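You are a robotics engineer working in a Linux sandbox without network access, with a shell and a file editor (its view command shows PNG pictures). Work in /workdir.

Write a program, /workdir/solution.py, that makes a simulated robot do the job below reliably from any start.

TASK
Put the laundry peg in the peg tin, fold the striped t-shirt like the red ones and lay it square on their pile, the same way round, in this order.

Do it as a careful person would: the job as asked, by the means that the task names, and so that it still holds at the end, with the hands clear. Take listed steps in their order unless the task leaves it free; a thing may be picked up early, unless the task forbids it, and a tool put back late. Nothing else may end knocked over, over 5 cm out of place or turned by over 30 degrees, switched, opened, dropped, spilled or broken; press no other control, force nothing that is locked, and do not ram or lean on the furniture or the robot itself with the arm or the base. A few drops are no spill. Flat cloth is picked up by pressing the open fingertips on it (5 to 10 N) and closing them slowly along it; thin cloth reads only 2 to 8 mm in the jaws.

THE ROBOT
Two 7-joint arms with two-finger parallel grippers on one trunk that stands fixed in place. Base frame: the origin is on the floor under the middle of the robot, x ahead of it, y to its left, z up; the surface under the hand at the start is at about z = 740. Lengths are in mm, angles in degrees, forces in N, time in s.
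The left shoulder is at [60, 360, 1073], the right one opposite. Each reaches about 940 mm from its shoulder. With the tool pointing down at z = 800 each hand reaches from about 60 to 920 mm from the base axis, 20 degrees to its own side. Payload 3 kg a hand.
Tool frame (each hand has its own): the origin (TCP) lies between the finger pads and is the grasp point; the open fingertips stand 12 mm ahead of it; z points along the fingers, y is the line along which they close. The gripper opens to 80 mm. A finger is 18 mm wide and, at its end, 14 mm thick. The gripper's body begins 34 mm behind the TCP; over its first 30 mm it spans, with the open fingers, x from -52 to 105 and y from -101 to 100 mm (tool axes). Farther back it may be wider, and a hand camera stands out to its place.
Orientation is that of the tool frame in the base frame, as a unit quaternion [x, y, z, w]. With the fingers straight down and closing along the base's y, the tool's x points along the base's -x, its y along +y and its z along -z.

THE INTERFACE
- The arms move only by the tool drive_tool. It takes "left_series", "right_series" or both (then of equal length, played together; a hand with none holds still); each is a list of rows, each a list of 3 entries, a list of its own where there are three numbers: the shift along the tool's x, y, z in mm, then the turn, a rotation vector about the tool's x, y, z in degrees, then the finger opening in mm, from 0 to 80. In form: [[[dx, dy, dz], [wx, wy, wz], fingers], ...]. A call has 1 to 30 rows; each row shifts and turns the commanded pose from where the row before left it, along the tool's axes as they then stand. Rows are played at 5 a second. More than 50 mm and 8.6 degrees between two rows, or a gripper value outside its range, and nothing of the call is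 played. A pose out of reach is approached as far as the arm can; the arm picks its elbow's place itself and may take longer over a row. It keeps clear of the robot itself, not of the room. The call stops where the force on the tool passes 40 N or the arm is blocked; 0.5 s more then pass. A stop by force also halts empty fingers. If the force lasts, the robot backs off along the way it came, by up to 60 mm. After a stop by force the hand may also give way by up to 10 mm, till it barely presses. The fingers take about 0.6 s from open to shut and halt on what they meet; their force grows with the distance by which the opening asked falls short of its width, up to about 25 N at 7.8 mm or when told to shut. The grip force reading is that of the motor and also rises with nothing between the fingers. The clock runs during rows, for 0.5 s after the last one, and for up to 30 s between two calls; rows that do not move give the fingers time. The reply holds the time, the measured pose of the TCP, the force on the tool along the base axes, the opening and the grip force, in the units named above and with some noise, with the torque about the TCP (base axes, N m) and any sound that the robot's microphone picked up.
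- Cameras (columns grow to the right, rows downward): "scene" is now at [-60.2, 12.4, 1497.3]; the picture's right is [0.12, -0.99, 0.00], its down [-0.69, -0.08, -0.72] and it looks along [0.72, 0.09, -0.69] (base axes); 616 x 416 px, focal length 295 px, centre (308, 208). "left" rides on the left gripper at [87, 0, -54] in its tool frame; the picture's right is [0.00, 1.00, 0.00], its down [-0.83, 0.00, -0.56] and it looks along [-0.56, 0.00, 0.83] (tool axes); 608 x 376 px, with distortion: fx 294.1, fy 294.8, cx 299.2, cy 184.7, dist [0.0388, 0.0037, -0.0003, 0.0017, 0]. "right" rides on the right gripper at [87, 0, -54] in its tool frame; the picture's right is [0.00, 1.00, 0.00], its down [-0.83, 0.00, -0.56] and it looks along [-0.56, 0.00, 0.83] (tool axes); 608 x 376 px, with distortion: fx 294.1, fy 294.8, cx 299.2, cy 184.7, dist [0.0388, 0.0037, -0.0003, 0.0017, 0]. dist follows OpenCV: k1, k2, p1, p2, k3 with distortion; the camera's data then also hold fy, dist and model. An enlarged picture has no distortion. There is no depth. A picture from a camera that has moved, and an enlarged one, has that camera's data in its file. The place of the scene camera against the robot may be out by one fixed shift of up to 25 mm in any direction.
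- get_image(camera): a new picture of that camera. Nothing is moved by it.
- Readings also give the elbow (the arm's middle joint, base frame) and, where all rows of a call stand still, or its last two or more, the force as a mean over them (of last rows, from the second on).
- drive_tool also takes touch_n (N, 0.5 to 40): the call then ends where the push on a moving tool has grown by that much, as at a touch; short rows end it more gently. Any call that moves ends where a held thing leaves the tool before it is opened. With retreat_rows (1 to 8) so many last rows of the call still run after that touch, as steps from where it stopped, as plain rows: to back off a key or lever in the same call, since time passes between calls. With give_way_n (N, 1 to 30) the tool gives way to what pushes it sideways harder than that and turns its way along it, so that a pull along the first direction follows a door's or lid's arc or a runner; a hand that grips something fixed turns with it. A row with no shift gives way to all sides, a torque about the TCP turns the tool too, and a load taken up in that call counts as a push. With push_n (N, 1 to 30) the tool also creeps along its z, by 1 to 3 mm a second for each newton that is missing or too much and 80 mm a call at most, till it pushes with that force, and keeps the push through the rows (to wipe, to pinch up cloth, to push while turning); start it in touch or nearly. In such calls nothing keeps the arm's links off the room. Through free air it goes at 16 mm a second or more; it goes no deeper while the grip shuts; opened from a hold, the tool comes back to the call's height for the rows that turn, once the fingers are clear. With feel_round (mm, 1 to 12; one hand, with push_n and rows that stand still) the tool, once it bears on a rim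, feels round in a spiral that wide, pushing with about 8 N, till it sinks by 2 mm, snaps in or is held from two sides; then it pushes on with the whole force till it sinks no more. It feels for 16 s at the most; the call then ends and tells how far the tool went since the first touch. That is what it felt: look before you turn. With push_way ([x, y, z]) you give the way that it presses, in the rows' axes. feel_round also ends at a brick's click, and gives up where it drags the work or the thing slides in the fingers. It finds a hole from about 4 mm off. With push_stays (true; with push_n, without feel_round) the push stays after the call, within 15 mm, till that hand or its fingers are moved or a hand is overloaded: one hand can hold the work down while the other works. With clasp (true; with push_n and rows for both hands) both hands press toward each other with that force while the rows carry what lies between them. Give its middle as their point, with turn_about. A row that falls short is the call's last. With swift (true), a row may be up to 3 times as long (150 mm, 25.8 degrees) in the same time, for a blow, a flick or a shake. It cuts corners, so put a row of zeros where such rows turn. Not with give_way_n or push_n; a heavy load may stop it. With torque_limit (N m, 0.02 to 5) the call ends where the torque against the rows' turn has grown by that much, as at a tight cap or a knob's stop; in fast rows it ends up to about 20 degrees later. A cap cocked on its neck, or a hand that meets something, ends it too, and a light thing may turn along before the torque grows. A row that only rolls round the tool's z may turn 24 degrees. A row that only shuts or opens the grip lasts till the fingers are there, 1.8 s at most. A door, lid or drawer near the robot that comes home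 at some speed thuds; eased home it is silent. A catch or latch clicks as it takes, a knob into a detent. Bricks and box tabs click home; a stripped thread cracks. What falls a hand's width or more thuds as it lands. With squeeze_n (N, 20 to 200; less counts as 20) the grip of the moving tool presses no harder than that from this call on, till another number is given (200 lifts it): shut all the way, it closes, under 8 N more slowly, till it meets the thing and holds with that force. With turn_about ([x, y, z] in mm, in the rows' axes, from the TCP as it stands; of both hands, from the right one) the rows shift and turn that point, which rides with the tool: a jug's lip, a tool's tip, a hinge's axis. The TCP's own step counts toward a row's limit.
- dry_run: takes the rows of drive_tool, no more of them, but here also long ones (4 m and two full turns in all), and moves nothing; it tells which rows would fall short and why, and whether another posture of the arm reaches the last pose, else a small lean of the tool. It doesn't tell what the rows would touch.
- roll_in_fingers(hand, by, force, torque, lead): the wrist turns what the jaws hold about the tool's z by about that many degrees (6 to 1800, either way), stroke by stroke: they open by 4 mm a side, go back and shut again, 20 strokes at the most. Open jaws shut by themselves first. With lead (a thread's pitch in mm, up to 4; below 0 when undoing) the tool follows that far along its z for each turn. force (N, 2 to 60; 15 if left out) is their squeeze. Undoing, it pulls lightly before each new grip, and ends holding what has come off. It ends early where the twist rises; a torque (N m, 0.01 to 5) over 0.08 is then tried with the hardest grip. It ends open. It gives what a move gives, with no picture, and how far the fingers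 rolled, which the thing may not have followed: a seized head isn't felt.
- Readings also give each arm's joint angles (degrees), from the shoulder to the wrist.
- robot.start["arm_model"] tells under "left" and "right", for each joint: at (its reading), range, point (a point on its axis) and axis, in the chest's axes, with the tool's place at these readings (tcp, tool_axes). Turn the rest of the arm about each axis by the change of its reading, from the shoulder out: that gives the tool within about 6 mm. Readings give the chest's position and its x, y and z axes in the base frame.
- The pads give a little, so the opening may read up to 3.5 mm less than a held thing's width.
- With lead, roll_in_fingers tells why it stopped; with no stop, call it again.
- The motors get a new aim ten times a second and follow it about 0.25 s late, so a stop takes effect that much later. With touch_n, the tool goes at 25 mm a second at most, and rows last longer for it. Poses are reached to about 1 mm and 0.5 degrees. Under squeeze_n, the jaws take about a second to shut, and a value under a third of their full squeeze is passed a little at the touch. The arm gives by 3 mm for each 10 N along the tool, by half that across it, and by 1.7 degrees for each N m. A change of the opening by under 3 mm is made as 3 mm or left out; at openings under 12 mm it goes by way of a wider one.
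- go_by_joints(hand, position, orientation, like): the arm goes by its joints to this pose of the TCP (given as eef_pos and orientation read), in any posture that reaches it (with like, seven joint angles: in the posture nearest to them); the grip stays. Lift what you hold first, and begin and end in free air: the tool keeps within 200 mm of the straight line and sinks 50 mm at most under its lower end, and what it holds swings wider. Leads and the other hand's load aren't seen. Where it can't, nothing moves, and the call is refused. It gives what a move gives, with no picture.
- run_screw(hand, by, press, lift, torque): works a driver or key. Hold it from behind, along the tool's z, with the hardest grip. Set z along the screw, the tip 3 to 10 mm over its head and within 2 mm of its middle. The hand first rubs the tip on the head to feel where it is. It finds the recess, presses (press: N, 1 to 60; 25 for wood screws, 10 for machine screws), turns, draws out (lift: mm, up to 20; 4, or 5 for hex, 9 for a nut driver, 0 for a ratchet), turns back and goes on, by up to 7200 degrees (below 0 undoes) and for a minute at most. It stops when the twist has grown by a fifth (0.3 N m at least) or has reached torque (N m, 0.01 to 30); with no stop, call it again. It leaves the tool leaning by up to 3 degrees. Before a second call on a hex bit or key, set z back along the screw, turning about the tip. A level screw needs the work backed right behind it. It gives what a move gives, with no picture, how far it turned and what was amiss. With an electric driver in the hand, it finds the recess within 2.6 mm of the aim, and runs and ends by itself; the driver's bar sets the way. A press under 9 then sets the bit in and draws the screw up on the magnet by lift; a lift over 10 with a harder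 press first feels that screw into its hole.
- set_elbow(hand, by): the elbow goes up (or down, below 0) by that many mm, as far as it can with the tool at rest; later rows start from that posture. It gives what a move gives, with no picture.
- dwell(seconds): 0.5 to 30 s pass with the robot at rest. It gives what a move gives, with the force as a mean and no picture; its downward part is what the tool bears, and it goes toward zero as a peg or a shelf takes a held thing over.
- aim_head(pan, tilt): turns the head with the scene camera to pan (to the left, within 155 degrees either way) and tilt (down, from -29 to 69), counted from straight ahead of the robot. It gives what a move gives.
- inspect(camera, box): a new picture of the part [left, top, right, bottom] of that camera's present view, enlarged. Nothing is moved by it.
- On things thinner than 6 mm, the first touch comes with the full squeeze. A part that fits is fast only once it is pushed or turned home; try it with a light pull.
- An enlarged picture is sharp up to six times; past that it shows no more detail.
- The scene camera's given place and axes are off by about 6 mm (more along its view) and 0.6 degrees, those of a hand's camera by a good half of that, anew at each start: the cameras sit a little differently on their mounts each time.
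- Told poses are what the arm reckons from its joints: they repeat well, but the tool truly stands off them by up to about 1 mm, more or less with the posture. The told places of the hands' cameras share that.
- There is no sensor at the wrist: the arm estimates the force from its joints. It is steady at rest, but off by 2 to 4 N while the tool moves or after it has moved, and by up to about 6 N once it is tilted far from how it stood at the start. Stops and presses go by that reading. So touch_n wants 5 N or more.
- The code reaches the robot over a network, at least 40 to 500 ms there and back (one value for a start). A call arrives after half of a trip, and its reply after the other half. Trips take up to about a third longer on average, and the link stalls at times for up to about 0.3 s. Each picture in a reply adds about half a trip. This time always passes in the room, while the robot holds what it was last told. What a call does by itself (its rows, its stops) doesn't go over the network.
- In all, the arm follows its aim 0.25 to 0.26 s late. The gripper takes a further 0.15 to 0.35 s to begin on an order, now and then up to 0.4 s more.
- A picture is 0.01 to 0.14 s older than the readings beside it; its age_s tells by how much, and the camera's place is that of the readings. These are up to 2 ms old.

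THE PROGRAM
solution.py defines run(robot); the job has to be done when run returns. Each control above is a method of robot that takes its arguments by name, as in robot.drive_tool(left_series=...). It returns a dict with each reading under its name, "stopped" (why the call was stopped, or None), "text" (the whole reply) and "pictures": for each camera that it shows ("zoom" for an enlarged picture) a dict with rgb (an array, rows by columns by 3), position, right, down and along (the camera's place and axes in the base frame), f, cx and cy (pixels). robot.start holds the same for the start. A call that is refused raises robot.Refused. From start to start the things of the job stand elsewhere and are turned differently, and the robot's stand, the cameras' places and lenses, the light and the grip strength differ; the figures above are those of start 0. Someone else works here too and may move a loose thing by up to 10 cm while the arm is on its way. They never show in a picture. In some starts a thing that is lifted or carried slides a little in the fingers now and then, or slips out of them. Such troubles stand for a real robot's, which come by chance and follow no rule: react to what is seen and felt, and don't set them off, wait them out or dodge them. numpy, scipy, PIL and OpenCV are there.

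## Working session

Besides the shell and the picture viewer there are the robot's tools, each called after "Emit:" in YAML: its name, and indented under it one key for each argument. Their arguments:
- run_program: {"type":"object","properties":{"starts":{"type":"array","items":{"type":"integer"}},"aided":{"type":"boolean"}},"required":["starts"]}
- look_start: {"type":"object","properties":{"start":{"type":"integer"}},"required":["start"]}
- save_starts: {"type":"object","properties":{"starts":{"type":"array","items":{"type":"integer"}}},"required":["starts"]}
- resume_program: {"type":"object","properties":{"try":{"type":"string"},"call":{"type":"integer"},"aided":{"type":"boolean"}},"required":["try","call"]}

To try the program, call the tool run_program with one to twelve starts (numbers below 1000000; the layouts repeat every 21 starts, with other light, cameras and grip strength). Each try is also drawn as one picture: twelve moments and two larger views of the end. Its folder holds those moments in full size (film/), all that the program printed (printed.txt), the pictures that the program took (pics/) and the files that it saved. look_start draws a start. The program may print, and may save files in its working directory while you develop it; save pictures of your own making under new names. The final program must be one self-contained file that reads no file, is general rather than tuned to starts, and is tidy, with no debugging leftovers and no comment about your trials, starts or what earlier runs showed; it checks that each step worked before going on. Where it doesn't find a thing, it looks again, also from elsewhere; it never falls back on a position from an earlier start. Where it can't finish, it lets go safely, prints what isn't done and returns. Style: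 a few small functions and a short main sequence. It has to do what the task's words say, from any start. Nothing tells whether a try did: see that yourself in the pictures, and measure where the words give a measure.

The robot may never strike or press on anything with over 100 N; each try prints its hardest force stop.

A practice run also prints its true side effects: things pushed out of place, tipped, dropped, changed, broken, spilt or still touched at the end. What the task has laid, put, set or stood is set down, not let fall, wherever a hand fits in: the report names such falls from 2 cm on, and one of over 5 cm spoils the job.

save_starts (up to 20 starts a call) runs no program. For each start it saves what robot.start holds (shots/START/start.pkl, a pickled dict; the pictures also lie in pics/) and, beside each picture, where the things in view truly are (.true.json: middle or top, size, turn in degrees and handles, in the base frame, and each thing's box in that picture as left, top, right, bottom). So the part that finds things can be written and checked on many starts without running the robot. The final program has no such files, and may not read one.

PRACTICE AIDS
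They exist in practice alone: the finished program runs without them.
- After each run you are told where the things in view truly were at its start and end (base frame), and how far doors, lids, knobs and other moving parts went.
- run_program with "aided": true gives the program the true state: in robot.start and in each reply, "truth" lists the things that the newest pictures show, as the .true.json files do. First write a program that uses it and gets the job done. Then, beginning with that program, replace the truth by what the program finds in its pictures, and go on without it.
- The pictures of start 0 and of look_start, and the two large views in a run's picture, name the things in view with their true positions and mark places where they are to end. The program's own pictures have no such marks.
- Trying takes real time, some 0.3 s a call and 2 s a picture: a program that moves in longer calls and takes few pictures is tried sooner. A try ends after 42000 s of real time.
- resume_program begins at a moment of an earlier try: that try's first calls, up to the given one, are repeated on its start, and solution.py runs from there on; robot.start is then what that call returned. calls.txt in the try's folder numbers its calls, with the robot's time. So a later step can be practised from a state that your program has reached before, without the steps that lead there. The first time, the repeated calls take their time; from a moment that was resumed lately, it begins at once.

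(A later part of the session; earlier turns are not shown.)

```bash
cd /workdir; cat src/b_see.py
```

```text
# ---------------------------------------------------------------- seeing

def project(picture, points):
    d = np.asarray(points, float) - picture['position']
    depth = np.maximum(d @ picture['along'], 1.0)
    x, y = d @ picture['right'] / depth, d @ picture['down'] / depth
    if 'dist' in picture:
        k1, k2, p1, p2, _ = picture['dist']
        r2 = x * x + y * y
        gain = 1 + k1 * r2 + k2 * r2 * r2
        x, y = (x * gain + 2 * p1 * x * y + p2 * (r2 + 2 * x * x),
                y * gain + p1 * (r2 + 2 * y * y) + 2 * p2 * x * y)
    return picture['cx'] + picture['f'] * x, picture['cy'] + picture.get('fy', picture['f']) * y


def disc(size):
    return cv2.getStructuringElement(cv2.MORPH_ELLIPSE, (size, size))


def morph(mask, how, size):
    return cv2.morphologyEx(mask.astype(np.uint8), how, disc(size)) > 0


def blur(image, sigma):
    return cv2.GaussianBlur(image.astype(np.float32), (0, 0), sigma)


class View:
    """A picture redrawn on a level plane (or on an upright one, with x as the height), and its colours."""

    def __init__(self, picture, low, high, level, res=2.0, upright=False):
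        self.low, self.res, self.level, self.eye = np.array(low, float), res, level, np.array(picture['position'])
        self.x, self.y = np.meshgrid(np.arange(low[0], high[0], res), np.arange(low[1], high[1], res), indexing='ij')
        plane = [self.x, self.y, np.full_like(self.x, level)]
        col, row = project(picture, np.stack(plane[::-1] if upright else plane, -1))
        rows, cols = picture['rgb'].shape[:2]
        self.seen = (col > 1) & (col < cols - 2) & (row > 1) & (row < rows - 2)
        if 'dist' in picture:
            self.seen &= (row < 258) | (np.abs(col - 300) < 70)       # the open fingers hide the rest
        self.rgb = cv2.remap(picture['rgb'], col.astype(np.float32), row.astype(np.float32), cv2.INTER_LINEAR)
        bright = np.log(blur(self.rgb, 1.2 / res) + 4)
        red, blue = bright[..., 0] - bright[..., 1], bright[..., 2] - bright[..., 1]
        wood = self.seen & (blue < -0.3) & (red < 0.33)
        if wood.sum() < 200:
            raise Trouble('the table is not in view')
        red, blue = red - np.median(red[wood]), blue - np.median(blue[wood])
        self.light = bright[..., 1]
        self.table = self.seen & (blue < 0.12) & (np.abs(red) < 0.12)
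        self.top = self.seen if upright else self.seen & self.hull(morph(self.table, cv2.MORPH_OPEN, self.size(24)))
        self.cloth = self.top & (blue > 0.29) & (red < 0.06) & (red > -0.42)
        self.red = self.top & (blue > 0.2) & (red > 0.3)
        self.blue = self.top & (blue > 0.5) & (red < -0.42)
        self.beige = self.top & (blue > 0.14) & (blue < 0.42) & (red > -0.07) & (red < 0.13)

    def hull(self, mask):
        corners = [cv2.findNonZero(blob.astype(np.uint8)) for blob in self.blobs(mask, 6000)]
        if not corners:
            raise Trouble('the table is not in view')
        return cv2.fillConvexPoly(np.zeros(mask.shape, np.uint8), cv2.convexHull(np.vstack(corners)), 1) > 0

    def points(self, mask):
        return np.stack([self.x[mask], self.y[mask]], -1)

    def pixels(self, points):
        return (np.asarray(points) - self.low) / self.res

    def at(self, image, points):
        index = np.clip(np.rint(self.pixels(points)).astype(int), 0, np.array(image.shape[:2]) - 1)
        return image[index[..., 0], index[..., 1]]

    def footprint(self, mask, below):
        """What is left of a thick thing's mask without its sides, which reach this far below the view's level."""
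        gain = (self.eye[2] - self.level) / (self.eye[2] - self.level + below)
        return mask & self.at(mask, self.eye[:2] + gain * (np.stack([self.x, self.y], -1) - self.eye[:2]))

    def size(self, mm):
        return int(mm / self.res) // 2 * 2 + 1

    def blobs(self, mask, least):
        """The mask's connected parts of at least this area, the largest first, with their holes filled."""
        contours, _ = cv2.findContours(mask.astype(np.uint8), cv2.RETR_EXTERNAL, cv2.CHAIN_APPROX_SIMPLE)
        contours = sorted(contours, key=cv2.contourArea, reverse=True)
        return [cv2.drawContours(np.zeros(mask.shape, np.uint8), [c], -1, 1, -1) > 0
                for c in contours if cv2.contourArea(c) * self.res ** 2 >= least]

    def shirt(self, allowed=True):
        mask = self.cloth & allowed & ~morph(self.blue, cv2.MORPH_DILATE, self.size(8))
        mask = morph(morph(mask, cv2.MORPH_CLOSE, self.size(6)), cv2.MORPH_OPEN, self.size(10))
        stripes = np.abs(self.stripes(mask)) > 0.5
        found = [b for b in self.blobs(mask, 1500) if (b & stripes).sum() > 0.15 * b.sum()]
        if not found:
            raise Trouble('the striped t-shirt is not in view')
        return found[0]

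    def stripes(self, mask):
        """Per pixel a complex number: 0 on plain cloth, else of size 1 at twice the heading across the stripes."""
        inner = morph(mask, cv2.MORPH_ERODE, self.size(10))
        along_x, along_y = np.gradient(blur(self.light, 2 / self.res), self.res)
        twice = inner * (along_x + 1j * along_y) ** 2
        sigma = 9 / self.res
        mean = (blur(twice.real, sigma) + 1j * blur(twice.imag, sigma)) / (blur(inner, sigma) + 0.05)
        return mask * mean / np.maximum(np.abs(mean), 0.0008)


Box = namedtuple('Box', 'centre length width angle')


def box_round(points):
    """The smallest rectangle round the points; angle is the heading of its long side."""
    centre, (a, b), angle = cv2.minAreaRect(points.astype(np.float32))
    return Box(np.array(centre), max(a, b), min(a, b), wrap(angle if a >= b else angle + 90, 180))


def find_peg(view):
    others = morph(view.cloth & ~view.beige, cv2.MORPH_OPEN, view.size(14)) | view.red | view.blue
    mask = view.beige & ~morph(others, cv2.MORPH_DILATE, view.size(8))
    mask = morph(morph(mask, cv2.MORPH_CLOSE, view.size(7)), cv2.MORPH_OPEN, view.size(7))
    for blob in view.blobs(mask, 400):
        box = box_round(view.points(blob))
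        rim = morph(blob, cv2.MORPH_DILATE, view.size(24)) & ~morph(blob, cv2.MORPH_DILATE, view.size(10))
        if 55 < box.length < 115 and box.width < 42 and view.table[rim & view.top].mean() > 0.5:
            return box
    return None


def find_box(view, mask, length, width):
    """The patch of this colour that has about this size."""
    for blob in view.blobs(morph(mask, cv2.MORPH_CLOSE, view.size(8)), 0.5 * length * width):
        box = box_round(view.points(blob))
        if box.length < length + 90 and box.width < width + 90:
            return box
    return None


def find_edge(view):
    """How far ahead the table begins."""
    return float(np.percentile([view.x[column.argmax(), 0] for column in view.top.T if column.any()], 30))


class Lie:
    """How the flat shirt lies: where its hem's middle is and which way its collar points."""

    def __init__(self, origin, angle):
        self.origin, self.angle = np.array(origin, float), angle
        self.axes = np.array([way(angle - 90), way(angle)])
        self.far = 1.0 if self.axes[0, 0] > 0 else -1.0       # the sign of u on the side away from the robot

    def place(self, own):
        return self.origin + np.asarray(own, float) @ self.axes

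    def own(self, points):
        return (np.asarray(points) - self.origin) @ self.axes.T


def along_outline(corners, step=6.0):
    """Points along a chain of corners, and the unit normals there."""
    points, normals = [], []
    for a, b in zip(corners, corners[1:]):
        a, b = np.array(a, float), np.array(b, float)
        for share in np.arange(step / 2, np.linalg.norm(b - a), step):
            points.append(a + share * unit(b - a))
            normals.append(unit([b[1] - a[1], a[0] - b[0]]))
    return np.array(points), np.array(normals)


def rim_of(view, mask):
    """The mask's outline, where it is really seen against something else."""
    hidden = morph(~view.top, cv2.MORPH_DILATE, 5)
    return mask & ~morph(mask, cv2.MORPH_ERODE, 3) & ~hidden


def distance_to(view, mask):
    return cv2.distanceTransform((~mask).astype(np.uint8), cv2.DIST_L2, 3) * view.res


def corner_lie(points, lie, part):
    """How the shirt lies, judging by its far hem corner or sleeve tip alone; lie is a rough guess."""
    out = POINTING[part] * [lie.far, 1] @ lie.axes
    tip = points[np.argmax(points @ out)]
    inner = points[np.linalg.norm(points - tip, axis=1) < 70].mean(0)
    angle = lie.angle + np.clip(wrap(heading(tip - inner) - heading(out)), -25, 25)
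    return Lie(tip + 3 * out - Lie((0, 0), angle).place(CORNERS[part] * [lie.far, 1]), angle)


def fit_far_half(view, mask, lies):
    """How the far half lies as a whole, and how much of its outline is where it then should be."""
    far = lies['hem'].far
    own = np.array([corner * [far, 1] for corner in CORNERS.values()])
    seen = np.array([lies[part].place(corner) for part, corner in zip(CORNERS, own)])
    angle = 90 + heading(seen[1] - seen[0]) - heading(own[1] - own[0])
    lie = Lie(seen.mean(0) - Lie((0, 0), angle).place(own.mean(0)), wrap(angle))
    outline = lie.place(along_outline(HALF_OUTLINE[:-1])[0] * [far, 1])
    return lie, np.mean(view.at(distance_to(view, rim_of(view, mask)), outline) < 14)


def shows_heart(view, mask):
    return any(blob.sum() * view.res ** 2 < 2500 for blob in view.blobs(view.red & mask, 100))


def farthest_tip(points, direction, inset=40, near=None):
    """A place to pinch just inside the part that reaches farthest in this direction, near a given place if any."""
    reach = points @ unit(direction)
    if near is not None:
        gaps = points - near
        reach -= 0.008 * (gaps @ way(heading(direction) + 90)) ** 2 + 999 * (np.linalg.norm(gaps, axis=1) > 110)
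    return points[np.linalg.norm(points - points[np.argmax(reach)], axis=1) < inset].mean(0)


def pattern_at(own):
    """What the shirt has at these (u, v): 0 nothing, 1 stripes, 2 plain cloth."""
    pattern = cv2.fillPoly(np.zeros((400, 400), np.uint8), [np.rint(OUTLINE[:, ::-1] / 5 + 200).astype(np.int32)], 1)
    index = np.clip(np.rint(own / 5 + 200).astype(int), 0, 399)
    return pattern[index[..., 0], index[..., 1]] * (1 + (own[..., 1] > YOKE))


class Hang:
    """The shirt as it hangs taut between the hands, doubled over the line from one grip to the other.

    Places on it are (s, d): s from the left hand toward the right one, d down from that line.
    """

    def __init__(self, view, left, span):
        mask, self.span = view.shirt(), span
        self.grid = np.stack(np.meshgrid(np.arange(10, span, 14.0), np.arange(40, 450, 14.0)), -1).reshape(-1, 2)
        pixels = left[[2, 1]] - self.grid[:, ::-1]
        self.stripes = view.at(view.stripes(mask), pixels)
        self.filled = view.at(mask, pixels)
        sure = view.at(view.hull(morph(view.table, cv2.MORPH_OPEN, view.size(24))), pixels)
        self.seen = self.filled & (sure | (np.abs(self.stripes) > 0.6))      # plain cloth looks like the wall
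        self.front = shows_heart(view, mask)
        rim, normals = along_outline(np.vstack([OUTLINE, OUTLINE[:1]]), 25)
        spots = np.vstack([rim - 12 * normals, (rim - 55 * normals)[::2]])
        pairs = np.array([(a, b) for a in spots[spots[:, 0] > 0] for b in spots])
        nudges = (np.indices((3, 3, 3, 3)).reshape(4, -1).T - 1).reshape(-1, 2, 2)
        for step in (12, 6, 0):
            pairs = pairs[np.abs(np.linalg.norm(pairs[:, 0] - pairs[:, 1], axis=1) - min(0.93 * span, 490)) < 35]
            misfits = self.misfits(pairs)
            pairs = (pairs[np.argsort(misfits)[:5], None] + step * nudges).reshape(-1, 2, 2)
        self.misfit, self.ends = misfits.min(), pairs[0]
        self.grips = dict(zip(SIDE, self.ends))
        self.depth = self.grid[self.seen, 1].max()

    def own(self, ends, places, side):
        """The (u, v) that hang at these places, on one side of the line."""
        start, run = ends[..., 0, None, :], ends[..., 1, None, :] - ends[..., 0, None, :]
        across = side * run[..., ::-1] * [1, -1] * self.span / (run ** 2).sum(-1, keepdims=True)
        return start + places[:, :1] / self.span * run + places[:, 1:] * across

    def misfits(self, pairs):
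        """For each pair of grips, the share of the picture that it doesn't explain."""
        kinds, costs = [], []
        for side in (1, -1):
            kinds.append(pattern_at(self.own(pairs, self.grid, side)))
            run = (pairs[:, 1] - pairs[:, 0]) @ [-side, 1j]
            expected = (kinds[-1] == 1) * (run / np.abs(run))[:, None] ** 2
            costs.append(np.where(self.filled, 0.5 * np.abs(self.stripes - expected), 0.7))
        totals = [np.where(kinds[a] > 0, costs[a], np.where(kinds[b] > 0, costs[b], self.seen)).sum(1)
                  for a, b in ((0, 1), (1, 0))]
        return np.minimum(*totals) / max(self.seen.sum(), 1)

    def place(self, own):
        run = self.ends[1] - self.ends[0]
        across, along = Lie(self.ends[0], heading(run)).own(own)
        stretch = self.span / np.linalg.norm(run)
        return np.array([along * stretch, abs(across) / stretch])

    def layers(self, places):
        return sum((pattern_at(self.own(self.ends, places, side)) > 0).astype(int) for side in (1, -1))
```

```bash
cd /workdir; for f in dev/build.sh dev/x.py dev/names.py dev/wrap.py dev/e8.py dev/short.py dev/story.py dev/fake.py dev/mont.py; do echo "#### $f"; cat $f; done; ls runs | tail -30; nproc
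```

```text
#### dev/build.sh
#!/bin/bash
# usage: build.sh [final | extra.py]
cd /workdir
if [ "$1" = final ]; then cat src/[a-z]_*.py > solution.py; else cat src/[a-z]_*.py dev/names.py $1 dev/wrap.py > solution.py; fi
python3 -m py_compile solution.py
#### dev/x.py

import os
LIMIT = 270
ATTEMPTS = 2
_N = int(os.getcwd().split('start')[-1].split('_')[0]) if 'start' in os.getcwd() else 0
GATHER, CARRY = {0: (True, 'corner'), 1: (True, 'gather'), 2: (True, 'edge'), 3: (False, 'corner'), 4: (True, 'gather'), 7: (False, 'edge'),
                 9: (True, 'corner'), 10: (False, 'gather'), 13: (True, 'edge'), 15: (True, 'corner'), 5: (False, 'corner'), 8: (True, 'gather')}.get(_N % 21, (True, 'corner'))
def snap(arms, corners, name):
    cv2.imwrite(f"v{_S['n']:02d}z_{name}{_S['calls']}.png", arms.scene(corners)['rgb'][..., ::-1])
def peek(arms, hand):
    p = arms.now(hand).place
    snap(arms, [p + [0, y, z] for y in (-220, 220) for z in (-340, 40)], 'peek')
_fold_side = fold_side
def fold_side(arms, lie, grips, side, edges):
    if side != lie.far: snap(arms, [np.append(lie.place([u, v]), TABLE) for u in (-250, 250) for v in (-30, 470)], 'laid')
    _fold_side(arms, lie, grips, side, edges)
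def resumed(robot, middle=29.6):
    robot.start['pictures'] = robot.get_image(camera='scene')['pictures']
    arms, table = Arms(robot), Table.__new__(Table)
    arms.opening = {h: 0.0 if arms.width(h) < 15 else float(min(80, arms.width(h))) for h in SIDE}
    table.edge, table.middle = 514.0, middle
    table.tin, table.pile = Box(np.array([740., 400]), 125, 85, 0), Box(np.array([760., -341]), 229, 189, 26)
    return arms, table
def dev_run(robot):
    if robot.start['time_s'] < 1: return print(time.ctime()) or _run(robot)
    if robot.start['time_s'] < 20: return print('tiny', time.ctime(), list(robot.start), os.getcwd())
    arms, table = resumed(robot)
    lay_on_pile(arms, table, fold_in_half(arms, table, fold_sides(arms, table)))
#### dev/names.py

TRACE_STEPS = '''put_peg_in_tin seek_peg pick_peg set_peg_down peg_in_tin bring_peg_to_tin move_shirt_off pinch_corner take_far_corner hang_taut regrip lay_across fold_side pinch_far_side fold_sides fold_in_half find_pile lay_on_pile let_go slide_pile push_pile carry_to_pile find_laid pinch_right_end'''
TRACE_VALUES = '''find_peg find_box find_edge fit_far_half outline_of next_grip sleeve_hand near_fold'''
#### dev/wrap.py


# ================= development logging =================
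import os, time, pickle, functools, traceback
_LOG = open('log.txt', 'w'); _T0 = time.time(); _S = {'n': 0, 'calls': 0, 't': 0.0, 'truth': None, 'depth': 0}
START = int(os.getcwd().split('start')[-1].split('_')[0]) if 'start' in os.getcwd() else 0
class TimeUp(BaseException): pass
def _f(x):
    if isinstance(x, (Arms, Table, View)): return '.'
    if isinstance(x, Hang): return f'Hang(span {x.span:.0f} mis {x.misfit:.2f} {x.ends.round().astype(int).tolist()} depth {x.depth:.0f} front {x.front})'
    if isinstance(x, Lie): return f'Lie({_f(x.origin)},{x.angle:.1f})'
    if isinstance(x, Aim): return f'Aim({_f(x.place)})'
    if isinstance(x, np.ndarray): return str(np.round(x.astype(float), 1).tolist()) if x.size < 9 else '[..]'
    if isinstance(x, (float, np.floating)): return f'{x:.2f}'
    if isinstance(x, (tuple, list)): return '(' + ','.join(map(_f, x)) + ')'
    if isinstance(x, dict): return '{' + ','.join(f'{k[0]}:{_f(v)}' for k, v in x.items()) + '}'
    return str(x)
def log(*a): print('  ' * _S['depth'] + ' '.join(map(_f, a)), file=_LOG, flush=True)
_call = Arms.call
def _logged_call(self, control, **kw):
    if _S['t'] > globals().get('LIMIT', 1e9): raise TimeUp()
    r = _call(self, control, **kw); _S['calls'] += 1; _S['t'] = r.get('time_s', _S['t'])
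    if control in ('get_image', 'inspect'):
        _S['truth'] = r.get('truth'); _S['pic'] = next(iter(r['pictures'].values()))
        for t in r.get('truth') or []:
            if t['name'].startswith('striped'): log('  truth', t['centre'], t.get('own_corners'), 'neck', t.get('neck'), 'open', t.get('lies_open'), 'top', t.get('top_z'), {k + ' ': v for k, v in t.items() if k not in ('name', 'centre', 'own_corners', 'neck', 'lies_open', 'top_z', 'box')})
    else:
        hs = [h for h in SIDE if h + '_series' in kw]
        log(f"#{_S['calls']} t{r['time_s']} r{time.time() - _T0:.0f}", *[k for k in kw if 'series' not in k], *[f"{h[0].upper()}{np.round(r[h + '_eef_pos']).astype(int).tolist()} F{np.round(r[h + '_contact_force']).astype(int).tolist()} w{r[h + '_width']} g{r[h + '_grasp_force']:.0f} q{np.round(r[h + '_joint angles']).astype(int).tolist()}".replace(', ', ',') for h in hs], r['stopped'] or '')
    return r
Arms.call = _logged_call
_vinit = View.__init__
def _logged_view(self, picture, *a, **k):
    _S['n'] += 1; self.n = _S['n']; name = f"v{_S['n']:02d}_{_S.get('where', '')}"; self.name = name
    pickle.dump((picture, a, k, _S['truth']), open(name + '.pkl', 'wb')); log('  view', name)
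    _vinit(self, picture, *a, **k)
    cv2.imwrite(name + '.png', self.rgb[::-1, ::-1, ::-1])
View.__init__ = _logged_view
def _traced(name, where=True):
    fn = globals()[name]
    @functools.wraps(fn)
    def g(*a, **k):
        old = _S.get('where', '')
        if where: log('>', name, *a); _S['where'] = name; _S['depth'] += 1
        try: r = fn(*a, **k)
        except Trouble as e: log('! ', name, e); raise
        finally:
            if where: _S['depth'] -= 1; _S['where'] = old
        if r is not None: log('<', name, r)
        return r
    globals()[name] = g
for _n in TRACE_STEPS.split():
    if _n in globals(): _traced(_n)
for _n in TRACE_VALUES.split():
    if _n in globals(): _traced(_n, False)
_run = run
def run(robot):
    try: (globals().get('dev_run') or _run)(robot)
    except TimeUp: log('TIME UP'); print('TIME UP')
    except Exception: log(traceback.format_exc()); print(traceback.format_exc()[-600:])
    print('sim time', _S['t'])
#### dev/e8.py

import os
_N = int(os.getcwd().split('start')[-1].split('_')[0]) if 'start' in os.getcwd() else 0
def err(arms, aims):
    e = max(np.linalg.norm(arms.now(h).place - a.place) for h, a in aims.items()); d = max(np.degrees((arms.now(h).turn.inv() * a.turn).magnitude()) for h, a in aims.items())
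    return '.' if e < 3 and d < 1.5 else f'{e:.0f}/{d:.0f}'
def reset(arms):
    for h in SIDE:
        a = in_air(h, [380, 520 * SIDE[h], 1100], 0)
        if np.abs(np.array(arms.readings[h + '_joint angles'])[[2, 4]]).max() > 20 or np.linalg.norm(arms.now(h).place - a.place) > 10:
            try: arms.call('go_by_joints', hand=h, position=a.place.tolist(), orientation=a.turn.as_quat().tolist(), like=[-26, -35, 0, 150, 0, 60, -26])
            except Exception as e: print('refused', e)
def seq(arms, name, L):
    out = []; t = _S['t']
    try: park(arms)
    except Trouble: pass
    q = [np.round(arms.readings[h + '_joint angles'][2]) for h in SIDE]; t = _S['t']
    arms.raise_elbows(); q += [np.round(arms.readings[h + '_joint angles'][2]) for h in SIDE] + [round(_S['t'] - t, 1)]; reset(arms); log('=====', name, q)
    L = [{h: raised(a, max(0, 835 - a.place[2])) for h, a in aims.items()} for aims in L]
    try:
        arms.travel({h: raised(a._replace(place=a.place + [0, 130 * SIDE[h], 0]), 50, 40) for h, a in L[0].items()})
        for aims in L:
            arms.move(aims, rest=1); out.append(err(arms, aims))
    except Trouble as t: out.append('STOP')
    print(name, ' '.join(out))
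    try: arms.move({h: Aim(arms.now(h).place + [-30, 120 * SIDE[h], 30], arms.now(h).turn) for h in SIDE})
    except Trouble: pass
def at(far, c, a, z): return side_by_side(far, {far: np.append(np.array(c) + 75 * way(a), z), OTHER[far]: np.append(np.array(c) - 75 * way(a), z)})
def hands_test(arms):
    global DUCK, TURN_FAR, TURN_NEAR
    DUCK, TURN_FAR, TURN_NEAR = {0: (0, 0, 30), 1: (15, 0, 30), 2: (0, -20, 30), 3: (15, -20, 30), 4: (0, 0, 10), 6: (15, 0, 10), 7: (0, -20, 10), 9: (0, -15, 45), 10: (0, 0, 50), 11: (0, 15, 30)}[_N]
    print(DUCK, TURN_FAR, TURN_NEAR); Z = 752
    for y0 in (-123, -25, 40):
        seq(arms, f'fold {y0}', [at('right', [624, y0 + y], 0, z) for y, z in ((-205, Z), (-115, 870), (0, 925), (100, 875), (170, 775), (200, 875))])
    for far in ('right', 'left'):
      for y0 in (-123, -25, 40):
        h = 15 if far == 'right' else 5
        s = np.array([624., y0 + 20]); c = np.array([636, min(-220, y0 - 150)]); end = c - 95 * way(h); top = end + 225 * way(h); T = h + 90 * SIDE[far]
        seq(arms, f'carry {y0} {far}', [at(far, s, 0, Z), at(far, s + [0, 10], 0, 852), at(far, s, T / 4, 947), at(far, .75 * s + .25 * top, .55 * T, 1020), at(far, top, T, 1016),
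                                        at(far, end + 192 * way(h), T, 970), at(far, end + 100 * way(h), T, 885), at(far, end, T, 808), at(far, end - 36 * way(h), T, 894)])
def pile_test(arms):
    table = Table(arms); table.middle = table.free_middle()
    home = find_pile(arms, table, table.pile); print('pile', np.round(np.hstack(home)))
    for k in range(3):
        pile = find_pile(arms, table, home)
        near = Box(np.array([636., -330]), *FOLDED, 15)
        slide_pile(arms, pile, near, force=(16, 8, 24)[k]); pile = find_pile(arms, table, near); print('near', np.round(np.hstack(pile)))
        push_pile_to(arms, pile, home); print('back', np.round(np.hstack(find_pile(arms, table, home))))
def dev_run(robot):
    arms = Arms(robot)
    (pile_test if _N in (15, 17) else hands_test)(arms)
#### dev/short.py
import sys,re
for line in open(sys.argv[1]):
    s=line.rstrip()
    if len(sys.argv)<3: s=re.sub(r' q\[.*?\]','',s)
    s=re.sub(r'\.00','',s); s=re.sub(r'stopped in row (\d+) \((\w+) hand\): (the \w+ \w+ \w+ \w+ \w+).*',r'STOP\1 \2 \3',s)
    s=re.sub(r' r\d+ ',' ',s); s=s.replace(', ',',').replace('swift','sw')
    s=re.sub(r'^ +',lambda m:' '*(len(m.group())//2),s)
    print(s[:230])
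#### dev/story.py
import sys,re
for path in sys.argv[1:]:
    print('=====',path)
    t='0'; started=False
    for line in open(path+'/log.txt'):
        s=line.strip()
        m=re.match(r'#(\d+) t([\d.]+)',s)
        if m: t=f'#{m[1]}/{float(m[2]):.0f}'; w=' '.join(re.findall(r' (w[\d.]+ g\d+)',s)); last=s
        if s.startswith('view'): v=s.split()[1][:3]
        if s.startswith('> pinch_corner'): started=True
        if not started: continue
        s=re.sub(r'\.00','',s)
        if s.startswith('< hang_taut'): print(' ',t,v,s[12:],w)
        elif s.startswith('> regrip'): print(' ',t,'regrip keep',s.split(')')[-1])
        elif s.startswith('> take_far') or s.startswith('> lay_across') or s.startswith('> fold_in_half') or s.startswith('> lay_on_pile') or s.startswith('> pinch_far'): print(' ',t,s[2:].replace('. ',''))
        elif s.startswith('< far_side_open') or s.startswith('< near_fold') or s.startswith('< outline_of') or s.startswith('< pinch_corner'): print(' ',t,v,s[2:])
        elif s.startswith('!') and 'fold_sides' not in s: print(' ',t,'!!!!',s[3:90],w)
#### dev/fake.py
"""Kinematic stand-in with painted pictures: catches plain bugs, checks reach and clearance."""
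import pickle,sys,json,os,numpy as np,cv2,inspect
from scipy.spatial.transform import Rotation as Rot
N=int(sys.argv[1])
os.makedirs(f'/tmp/f_start{N}',exist_ok=True); os.chdir(f'/tmp/f_start{N}')
G={'__name__':'s'}; exec(compile(open('/workdir/solution.py').read(),'/workdir/solution.py','exec'),G)
Lie,OUT,way=G['Lie'],G['OUTLINE'],G['way']
def inside(P,poly):
    poly=np.array(poly,float); m=np.zeros(P.shape[:-1],bool)
    for a,b in zip(poly,np.roll(poly,1,0)):
        m^=((a[1]>P[...,1])!=(b[1]>P[...,1]))&(P[...,0]<(b[0]-a[0])*(P[...,1]-a[1])/(b[1]-a[1]+1e-9)+a[0])
    return m
def rect(l,w): return [(-w/2,-l/2),(w/2,-l/2),(w/2,l/2),(-w/2,l/2)]
class Fake:
    class Refused(Exception): pass
    def __init__(s,n):
        s.start=pickle.load(open(f'/workdir/shots/{n}/start.pkl','rb'))
        T=json.load(open(f'/workdir/shots/{n}/pics/000_scene.true.json'))['things']
        s.st=dict(s.start); s.cams=dict(s.start['pictures']); s.count={}
        g=lambda k,d: np.array(([t['centre'][:2] for t in T if t['name'].startswith(k)] or [d])[0],float)
        s.heap=g('striped',0); s.tin=g('peg tin',(740,150)); s.pile=g('folded',(780,s.tin[1]-730)); s.peg=g('laundry',0); s.edge=s.tin[0]-226
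        s.pegheld=None; s.worst={}; s.front=n not in (0,6,13,19)
    def where(s): return [f.function for f in inspect.stack(0)]
    def drive_tool(s,**kw):
        W=[w for w in s.where() if w in G['TRACE_STEPS'].split()]; w=W[0] if W else '-'
        for h in('left','right'):
            rows=kw.get(h+'_series')
            if not rows: continue
            assert len(rows)<=30; n=len(rows)
            p=np.array(s.st[h+'_eef_pos']);R=Rot.from_quat(s.st[h+'_orientation'])
            if 'touch_n' in kw and w=='hang_taut':
                want=510 if s.count.get('hang_taut',0)==0 else 350; yc=s.yc0; p[1]=yc+G['SIDE'][h]*want/2; rows=[]; g=0
            elif w=='hang_taut': s.yc0=(s.st['left_eef_pos'][1]+s.st['right_eef_pos'][1])/2 if h=='left' else s.yc0
            for d,r,g in rows:
                k=3 if kw.get('swift') else 1
                assert np.linalg.norm(d)<=50*k and np.linalg.norm(r)<=8.6*k and 0<=g<=80,(d,r,g)
                p=p+R.apply(d);R=R*Rot.from_rotvec(r,degrees=True)
                low=min((p+R.apply([x,y,-34]))[2] for x in(-52,105) for y in(-100,100))
                a=s.worst.setdefault(w,[0,9999]); a[0]=max(a[0],G['stretch'](h,G['Aim'](p,R))); a[1]=min(a[1],low)
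            if 'push_n' in kw: p[2]=757
            if 'pick_peg' in W and g==0: s.pegheld=h
            if s.pegheld==h: s.peg=p[:2].copy()
            if s.pegheld==h and g>0: s.pegheld=None
            s.st[h+'_eef_pos']=p.round(1).tolist();s.st[h+'_orientation']=R.as_quat().tolist();s.st[h+'_width']=max(g,3)
        if w=='hang_taut' and 'touch_n' not in kw: s.yc0=(s.st['left_eef_pos'][1]+s.st['right_eef_pos'][1])/2
        s.st['time_s']=round(s.st['time_s']+n*0.2+0.7,1); s.st['pictures']={}
        return dict(s.st)
    def paint(s,c):
        H,Wd=c['rgb'].shape[:2]; u,v=np.meshgrid((np.arange(Wd)-c['cx'])/c['f'],(np.arange(H)-c['cy'])/c['f'])
        d=u[...,None]*c['right']+v[...,None]*c['down']+np.array(c['along']); o=np.array(c['position'])
        at=lambda z:(o+d*((z-o[2])/np.minimum(d[...,2:],-1e-3)))[...,:2]
        im=np.zeros((H,Wd,3),np.uint8); im[:]=(110,75,60); P=at(740)
        im[(P[...,0]>s.edge)&(P[...,0]<1300)&(P[...,1]<s.tin[1]+290)&(P[...,1]>s.tin[1]-1100)]=(170,148,70)
        im[inside(Lie(s.tin,0).own(at(773)),rect(125,85))]=(30,70,110)
        O=Lie(s.pile,15).own(at(776)); im[inside(O,rect(229,189))]=(150,70,66); im[(np.abs(np.hypot(O[...,0],O[...,1]-110)-55)<5)&(O[...,1]<108)]=(110,50,46)
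        if not s.pegheld: im[inside(Lie(s.peg,20).own(at(752)),rect(80,14))]=(200,172,118)
        W=s.where(); w=[x for x in W if x in G['TRACE_STEPS'].split()]; w=w[0] if w else '-'; k=s.count[w]=s.count.get(w,0)+1
        def cloth(Q,poly,heart=False,yoke=325):
            m=inside(Q,poly); im[m]=(170,170,165); im[m&(Q[...,1]%24<9)&(Q[...,1]<yoke)]=(80,84,100)
            if heart: im[np.hypot(Q[...,0]-50,Q[...,1]-280)<13]=(190,80,75)
        L,R=(np.array(s.st[h+'_eef_pos']) for h in('left','right')); yc=s.tin[1]-330; c_=1 if yc>0 else -1; P=at(745)
        flat=lambda x:Lie((s.edge+x,yc-220*c_),90*c_+3)
        sl='left' if c_>0 else 'right'
        def origami(S,span,ends,heart):
            h=G['Hang'].__new__(G['Hang']); h.span=span
            for side in (1,-1):
                Q=h.own(np.array(ends,float),S.reshape(-1,2),side).reshape(S.shape); Q[S[...,1]<0]=9999; cloth(Q,OUT,heart)
        diag=[(-140,390),(140,20)][::c_]; sideh=[(170,350),(137,18)][::c_]
        if w=='take_far_corner':
            A=L if s.st['left_width']<10 else R; sg=np.sign(A[1]-yc); l=420
            cloth(Lie(A[:2],-90*sg).own(P),[(0,0),(70,l-70),(0,l),(-70,l-70)],yoke=999)
        elif w=='hang_taut':
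            X=o+d*((L[0]-o[0])/d[...,:1]); s.Ly=L[1]
            origami(np.stack([L[1]-X[...,1],L[2]-X[...,2]],-1),L[1]-R[1],diag if k==1 else sideh,k>2)
        elif w=='regrip': A=L if s.st['left_width']<10 else R; origami(np.stack([s.Ly-12-P[...,1],A[0]+40-P[...,0]],-1),485,diag,False)
        elif w in('fold_sides','lay_on_pile','fold_in_half') and 'look_at_pile' not in W:
            g=G['LAID']; Q=Lie(g.origin+[4,3],g.angle+2).own(P); Q[Q[...,0]*g.far<-96]=9999
            if w!='fold_sides': Q[np.abs(Q[...,0])>96]=9999
            if w=='lay_on_pile': Q[Q[...,1]<210]=9999
            cloth(Q,OUT)
        elif w=='lay_on_pile': cloth(Lie(s.pile-320*way(15),15).own(at(796)),[(-92,205),(92,205),(92,435),(-92,435)],True)
        else: Q=Lie(s.heap,40).own(at(760)); cloth(Q,[110*way(a) for a in range(0,360,40)])
        return dict(c,rgb=cv2.GaussianBlur(im,(0,0),0.7))
    def get_image(s,camera):
        c=dict(s.cams[camera])
        if camera!='scene':
            R=Rot.from_quat(s.st[camera+'_orientation']); c['dist']=[0]*5
            c.update(position=s.st[camera+'_eef_pos']+R.apply([87,0,-54]),right=R.apply([0,1,0]),down=R.apply([-.829,0,-.559]),along=R.apply([-.559,0,.829]))
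        s.st['time_s']+=0.3
        return dict(pictures={camera:s.paint(c) if camera!='scene' else c})
    def inspect(s,camera,box):
        c=dict(s.cams[camera]); assert box[2]>box[0] and box[3]>box[1]
        return dict(pictures={'zoom':s.paint(c)})
    def __getattr__(s,k): return lambda **kw: dict(s.st)
_fs=G['fold_side']
def fs(arms,lie,*a): G['LAID']=lie; return _fs(arms,lie,*a)
G['fold_side']=fs
F=Fake(N); G['run'](F)
print({k:(round(a),round(b)) for k,(a,b) in F.worst.items() if a>712 or b<752})
#### dev/mont.py
import sys,cv2,numpy as np,os
def mont(files,out,cols=3,w=616,h=416,labels=None):
    ims=[]
    for i,f in enumerate(files):
        im=cv2.imread(f) if isinstance(f,str) else f.copy()
        s=min(w/im.shape[1],h/im.shape[0]); im=cv2.resize(im,None,fx=s,fy=s,interpolation=cv2.INTER_CUBIC if s>1 else cv2.INTER_AREA)
        c=np.zeros((h,w,3),np.uint8); c[:im.shape[0],:im.shape[1]]=im[:h,:w]
        lab=labels[i] if labels else (os.path.basename(f)[:-4] if isinstance(f,str) else '')
        cv2.putText(c,lab,(5,18),0,0.55,(0,0,255),2); ims.append(c)
    while len(ims)%cols: ims.append(np.zeros((h,w,3),np.uint8))
    cv2.imwrite(out,np.vstack([np.hstack(ims[i:i+cols]) for i in range(0,len(ims),cols)]))
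if __name__=='__main__':
    mont(sys.argv[4:],'/workdir/pics/'+sys.argv[1]+'.png',int(sys.argv[2]),int(sys.argv[3]),int(int(sys.argv[3])*0.675))
014_start7
014_start8
014_start9
015_start0
015_start1
015_start10
015_start13
015_start16
015_start2
015_start3
015_start4
015_start5
015_start6
015_start7
015_start9
016_start16
016_start3
016_start5
017_start0
017_start1
017_start10
017_start11
017_start15
017_start17
017_start2
017_start3
017_start4
017_start6
017_start7
017_start9
2
```

```bash
cd /workdir; python3 dev/short.py runs/017_start15/log.txt q | head -40; python3 dev/short.py runs/016_start3/log.txt | grep -A8 "slide_pile" | head -40; grep -h "=====" runs/017_start1/log.txt; cat runs/017_start1/printed.txt
```

```text
#1 t1.8 sw L[380,520,1099] F[0,0,0] w80.0 g0 q[-9,-37,-15,148,-10,68,-18] R[380,-520,1100] F[-1,0,-1] w80.0 g0 q[-11,-37,-14,148,-9,68,-19]
 truth (737,-70,762) ((698,-109,743),(739,-63,742),(789,-117,741),(657,23,742)) neck (768,-21,742) open 0.22 top 805 {c:((773,-158,756),(827,-4,750),(646,21,745),(639,-124,755))}
 view v01_
< find_box ([737.5,311.2],140,87.50,0)
< find_box ([796.2,-428.7],242.20,198.83,10.08)
< find_edge 480
#3 t4.7 sw L[471,450,1021] F[-1,0,0] w80.0 g0 q[7,-19,-19,146,-8,52,-51] R[600,-1,1208] F[0,2,1] w80.0 g0 q[17,24,22,67,-5,96,37]
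 truth (737,-70,762) ((698,-109,743),(739,-63,742),(789,-117,741),(657,23,742)) neck (768,-21,742) open 0.22 top 805 {c:((773,-158,756),(827,-4,750),(646,21,745),(639,-124,755))}
 view v02_
< find_edge 518.60
> find_pile . . ([796.2,-428.7],242.20,198.83,10.08)
 #5 t7.2 sw L[470,450,1020] F[-1,0,0] w80.0 g0 q[7,-19,-19,146,-8,52,-51] R[766,-429,1072] F[0,0,0] w80.0 g0 q[-10,38,7,61,-5,89,-4]
  truth (737,-70,762) ((698,-109,743),(739,-63,742),(789,-117,741),(657,23,742)) neck (768,-21,742) open 0.22 top 805 {c:((773,-158,756),(827,-4,750),(646,21,745),(639,-124,755))}
  view v03_find_pile
 < find_box ([793.1,-439.8],223.85,181.38,12.20)
< find_pile ([793.1,-439.8],223.85,181.38,12.20)
> find_pile . . ([793.1,-439.8],223.85,181.38,12.20)
 #7 t8.6 sw L[470,451,1019] F[-1,-1,0] w80.0 g0 q[7,-19,-19,146,-8,52,-51] R[765,-439,1074] F[0,1,-1] w80.0 g0 q[-10,39,7,60,-5,90,-4]
  truth (737,-70,762) ((698,-109,743),(739,-63,742),(789,-117,741),(657,23,742)) neck (768,-21,742) open 0.22 top 805 {c:((773,-158,756),(827,-4,750),(646,21,745),(639,-124,755))}
  view v04_find_pile
 < find_box ([793.0,-440.0],224.96,181.57,12.53)
< find_pile ([793.0,-440.0],224.96,181.57,12.53)
> slide_pile . ([793.0,-440.0],224.96,181.57,12.53) ([636.0,-330.0],229,189,15)
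 #9 t10.6 sw R[794,-441,802] F[0,-2,1] w80.0 g0 q[-12,54,7,77,-8,50,-15]
 #10 t12.1 push_n R[794,-441,788] F[-2,-1,9] w80.0 g0 q[-11,56,7,76,-8,49,-15]
 #11 t13.3 push_n R[778,-429,789] F[0,0,4] w79.6 g0 q[-11,52,7,82,-8,46,-14] STOP3 right the force on the tool passed
 !  slide_pile STOP3 right the force on the tool passed
Traceback (most recent call last):
 File "solution.py",line 1169,in run
  try: (globals().get('dev_run') or _run)(robot)
    ~~~~~~~~~~~~~~~~~~~~~~~~~~~~~~~~~~^^^^^^^
 File "solution.py",line 1111,in dev_run
  (pile_test if _N in (15,17) else hands_test)(arms)
  ~~~~~~~~~~~~~~~~~~~~~~~~~~~~~~~~~~~~~~~~~~~~~^^^^^^
 File "solution.py",line 1107,in pile_test
  slide_pile(arms,pile,near,force=(16,8,24)[k]); pile = find_pile(arms,table,near); print('near',np.round(np.hstack(pile)))
  ~~~~~~~~~~^^^^^^^^^^^^^^^^^^^^^^^^^^^^^^^^^^^^^^^^
 File "solution.py",line 1156,in g
  try: r = fn(*a,**k)
      ~~^^^^^^^^^
> slide_pile . ([857.6,-389.3],221.54,179.61,-27.65) ([636.0,-250.0],229,189,15)
 #9 t10.4 sw R[858,-390,802] F[0,0,1] w80.0 g0
 #10 t11.8 push_n R[860,-389,789] F[0,1,7] w79.8 g0
 #11 t15.3 push_n R[642,-253,787] F[10,-3,14] w80.0 g0
 #12 t16.9 R[637,-252,888] F[0,0,-1] w80.0 g0
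> find_pile . . ([636.0,-250.0],229,189,15)
 #13 t18.3 sw L[470,450,1020] F[0,3,-3] w80.0 g0 R[627,-249,1069] F[0,-2,0] w80.0 g0
  truth (737,79,762) ((695,44,743),(740,86,742),(785,28,741),(665,179,742)) neck (773,125,742) open 0.22 top 805 {c:((765,-12,756),(832,137,750),(654,177,745),(635,34,755))}
  view v05_find_pile
===== fold -123 (-17.00,-14.00,-7.00,-14.00,2.30)
===== fold -25 (131.00,-23.00,141.00,-17.00,2.50)
===== fold 40 (-72.00,92.00,-72.00,80.00,2.90)
===== carry -123 right (132.00,128.00,143.00,144.00,3.00)
===== carry -25 right (130.00,-2.00,142.00,-2.00,1.40)
===== carry 40 right (132.00,-3.00,140.00,-3.00,1.20)
===== carry -123 left (131.00,-3.00,141.00,-3.00,1.40)
===== carry -25 left (-52.00,134.00,-19.00,143.00,3.20)
===== carry 40 left (-50.00,132.00,-16.00,144.00,3.40)
15 0 30
fold -123 . . . . . .
fold -25 . . . . 9/2 .
fold 40 . . . . . .
carry -123 right . . . . . . . . .
carry -25 right . . . . . . . . .
carry 40 right . . . . . . . . .
carry -123 left . . . . . . . . .
carry -25 left . . . . . . . . .
carry 40 left . . . . . . . . .
sim time 259.6
```

```bash
cd /workdir; python3 - <<'E'
import json,glob
for n in range(21):
    try: T=json.load(open(f'shots/{n}/pics/000_scene.true.json'))['things']
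    except Exception as e: print(n,e); continue
    print(n,[(t['name'][:10],[round(c) for c in t['centre']],t.get('turn_deg',t.get('yaw'))) for t in T if not t['name'].startswith('table')])
E
python3 -c "
import json;print(json.dumps(json.load(open('/workdir/shots/0/pics/000_scene.true.json')))[:2500])"
```

```text
{"time_s": 0.0, "things": [{"name": "laundry peg", "centre": [622.0, -131.0, 748.0], "size": [80.0, 13.0, 17.0], "yaw": -34.0, "tilt": 0, "foot_top_z": [740.0, 757.0], "box": [367, 226, 383, 244]}, {"name": "tin", "top": [740.0, 400.0, 744.0], "size": [119.0, 79.0], "yaw": 0.0}, {"name": "striped t-shirt", "centre": [801.0, 102.0, 762.0], "corners": [[812.0, 7.0, 756.0], [904.0, 142.0, 750.0], [735.0, 213.0, 745.0], [692.0, 75.0, 755.0]], "top_z": 805.0, "own_corners": [[752.0, 74.0, 743.0], [804.0, 108.0, 742.0], [839.0, 43.0, 741.0], [747.0, 212.0, 742.0]], "lies_open": 0.22, "neck": [843.0, 141.0, 742.0], "box": [280, 176, 336, 217]}, {"name": "folded red t-shirt", "centre": [763.0, -341.0, 771.0], "size": [189.0, 229.0, 21.0], "yaw": -64.0, "tilt": 0, "foot_top_z": [761.0, 782.0], "box": [398, 184, 471, 232]}, {"name": "folded red t-shirt", "centre": [760.0, -341.0, 750.0], "size": [189.0, 229.0, 21.0], "yaw": -67.0, "tilt": 0, "foot_top_z": [738.0, 762.0], "box": [396, 198, 468, 237]}, {"name": "peg tin", "centre": [740.0, 400.0, 757.0], "size": [125.0, 85.0, 35.0], "yaw": 0.0, "tilt": 0, "foot_top_z": [740.0, 775.0], "box": [215, 186, 246, 215]}]}Traceback (most recent call last):
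  File "<stdin>", line 5, in <module>
KeyError: 'centre'
```

```bash
cd /workdir; python3 - <<'E'
import json,glob,numpy as np
for n in range(21):
    try: T=json.load(open(f'shots/{n}/pics/000_scene.true.json'))['things']
    except Exception as e: print(n,e); continue
    out=[]
    for t in T:
        if 'centre' in t and t['name'][:6] in('folded','peg ti','laundr','stripe'): out.append((t['name'][:5],[round(c) for c in t['centre'][:2]],(t['yaw']+90+180)%360-180 if t['name'][:6]=='folded' else ''))
    print(n,out)
E
cat dev/kin.py | head -60
```

```text
0 [('laund', [622, -131], ''), ('strip', [801, 102], ''), ('folde', [763, -341], 26.0), ('folde', [760, -341], 23.0), ('peg t', [740, 400], '')]
1 [('laund', [690, -282], ''), ('strip', [721, -50], ''), ('peg t', [740, 250], ''), ('folde', [835, -435], 12.0), ('folde', [834, -426], 10.0)]
2 [('laund', [671, -228], ''), ('strip', [708, -57], ''), ('peg t', [740, 250], ''), ('folde', [773, -421], 16.0), ('folde', [771, -413], 13.0)]
3 [('laund', [604, -82], ''), ('strip', [737, 79], ''), ('peg t', [740, 350], '')]
4 [('laund', [663, -196], ''), ('strip', [689, 44], ''), ('folde', [688, -373], 0.0), ('folde', [686, -371], -2.0), ('peg t', [740, 350], '')]
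5 [('laund', [833, -294], ''), ('strip', [782, -70], ''), ('peg t', [790, 200], ''), ('folde', [788, -536], 9.0), ('folde', [788, -527], 7.0)]
6 [('laund', [717, -52], ''), ('strip', [731, 33], ''), ('peg t', [790, 400], ''), ('folde', [754, -358], -14.0), ('folde', [752, -356], -17.0)]
7 [('laund', [664, -202], ''), ('strip', [735, 8], ''), ('peg t', [740, 350], ''), ('folde', [741, -358], 6.0), ('folde', [741, -352], 3.0)]
8 [('laund', [830, -319], ''), ('strip', [753, -155], ''), ('peg t', [740, 150], '')]
9 [('laund', [794, -301], ''), ('strip', [702, -75], ''), ('peg t', [740, 250], '')]
10 [('laund', [578, -136], ''), ('strip', [762, -1], ''), ('peg t', [740, 300], '')]
11 [('laund', [726, -218], ''), ('strip', [686, 9], ''), ('peg t', [740, 350], '')]
12 [('laund', [746, -308], ''), ('strip', [686, -159], '')]
13 [('laund', [761, -152], ''), ('strip', [767, 52], ''), ('peg t', [740, 350], ''), ('folde', [813, -328], 16.0), ('folde', [812, -320], 13.0)]
14 [('laund', [621, -143], ''), ('strip', [722, 32], ''), ('peg t', [740, 350], '')]
15 [('laund', [836, -242], ''), ('strip', [737, -70], ''), ('folde', [798, -439], 12.0), ('folde', [797, -430], 9.0), ('peg t', [740, 300], '')]
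16 [('laund', [616, -137], ''), ('strip', [692, 27], ''), ('peg t', [740, 350], ''), ('folde', [777, -353], 14.0), ('folde', [775, -344], 11.0)]
17 [('laund', [765, -309], ''), ('strip', [777, -111], ''), ('peg t', [740, 250], ''), ('folde', [784, -502], -28.0), ('folde', [782, -493], -31.0)]
18 [('laund', [371, -471], ''), ('strip', [599, -465], ''), ('peg t', [806, -240], ''), ('folde', [430, -761], -74.0), ('folde', [435, -753], -77.0)]
19 [('laund', [657, -74], ''), ('strip', [781, 111], ''), ('folde', [712, -268], 1.0), ('folde', [711, -266], -2.0), ('peg t', [740, 400], '')]
20 [('laund', [577, -176], ''), ('strip', [798, -118], ''), ('peg t', [740, 250], ''), ('folde', [725, -481], -20.0), ('folde', [724, -475], -22.0)]
import pickle,numpy as np
from scipy.spatial.transform import Rotation as Rot
from scipy.optimize import least_squares
S=pickle.load(open('/workdir/shots/0/start.pkl','rb')); M={h:{k:np.array(v) for k,v in m.items()} for h,m in S['arm_model'].items()}; CH=np.array([0,0,1073.])
def rot(a,t):
    K=np.array([[0,-a[2],a[1]],[a[2],0,-a[0]],[-a[1],a[0],0]]); return np.eye(3)+np.sin(t)*K+(1-np.cos(t))*K@K
def fk(h,q):
    m=M[h]; R=np.eye(3); t=np.zeros(3); pts=[]; axes=[]
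    for p,ax,at,a in zip(m['point'],m['axis'],m['at'],q):
        pts.append(R@p+t+CH); axes.append(R@ax)
        r=rot(ax,np.radians(a-at)); t=t+R@(p-r@p); R=R@r
    return R@m['tcp']+t+CH,R@m['tool_axes'].T,np.array(pts),np.array(axes)
def follow(h,q,place,turn,steps=12,gain=0.0):
    """resolved-rate tracking with minimum joint motion"""
    q=np.array(q,float); lo,hi=M[h]['range'].T
    p0,R0,_,_=fk(h,q); R0=Rot.from_matrix(R0); rv=(turn*R0.inv()).as_rotvec()
    for s in list(np.linspace(0,1,steps+1)[1:])+[1]*3:
        pt=p0+s*(place-p0); Rt=Rot.from_rotvec(s*rv)*R0
        for _ in range(3):
            p,R,P,A=fk(h,q); J=np.vstack([np.cross(A,p-P).T,200*A.T]); e=np.r_[pt-p,200*(Rt*Rot.from_matrix(R).inv()).as_rotvec()]
            Ji=J.T@np.linalg.inv(J@J.T+25*np.eye(6)); null=(np.eye(7)-Ji@J)@(-gain*np.radians(q)*[0,0,1,0,0,0,0])
            q=np.clip(q+np.degrees(Ji@e+null),lo,hi)
    p,R,_,_=fk(h,q); return q,np.linalg.norm(p-place),np.degrees((turn*Rot.from_matrix(R).inv()).magnitude())
```

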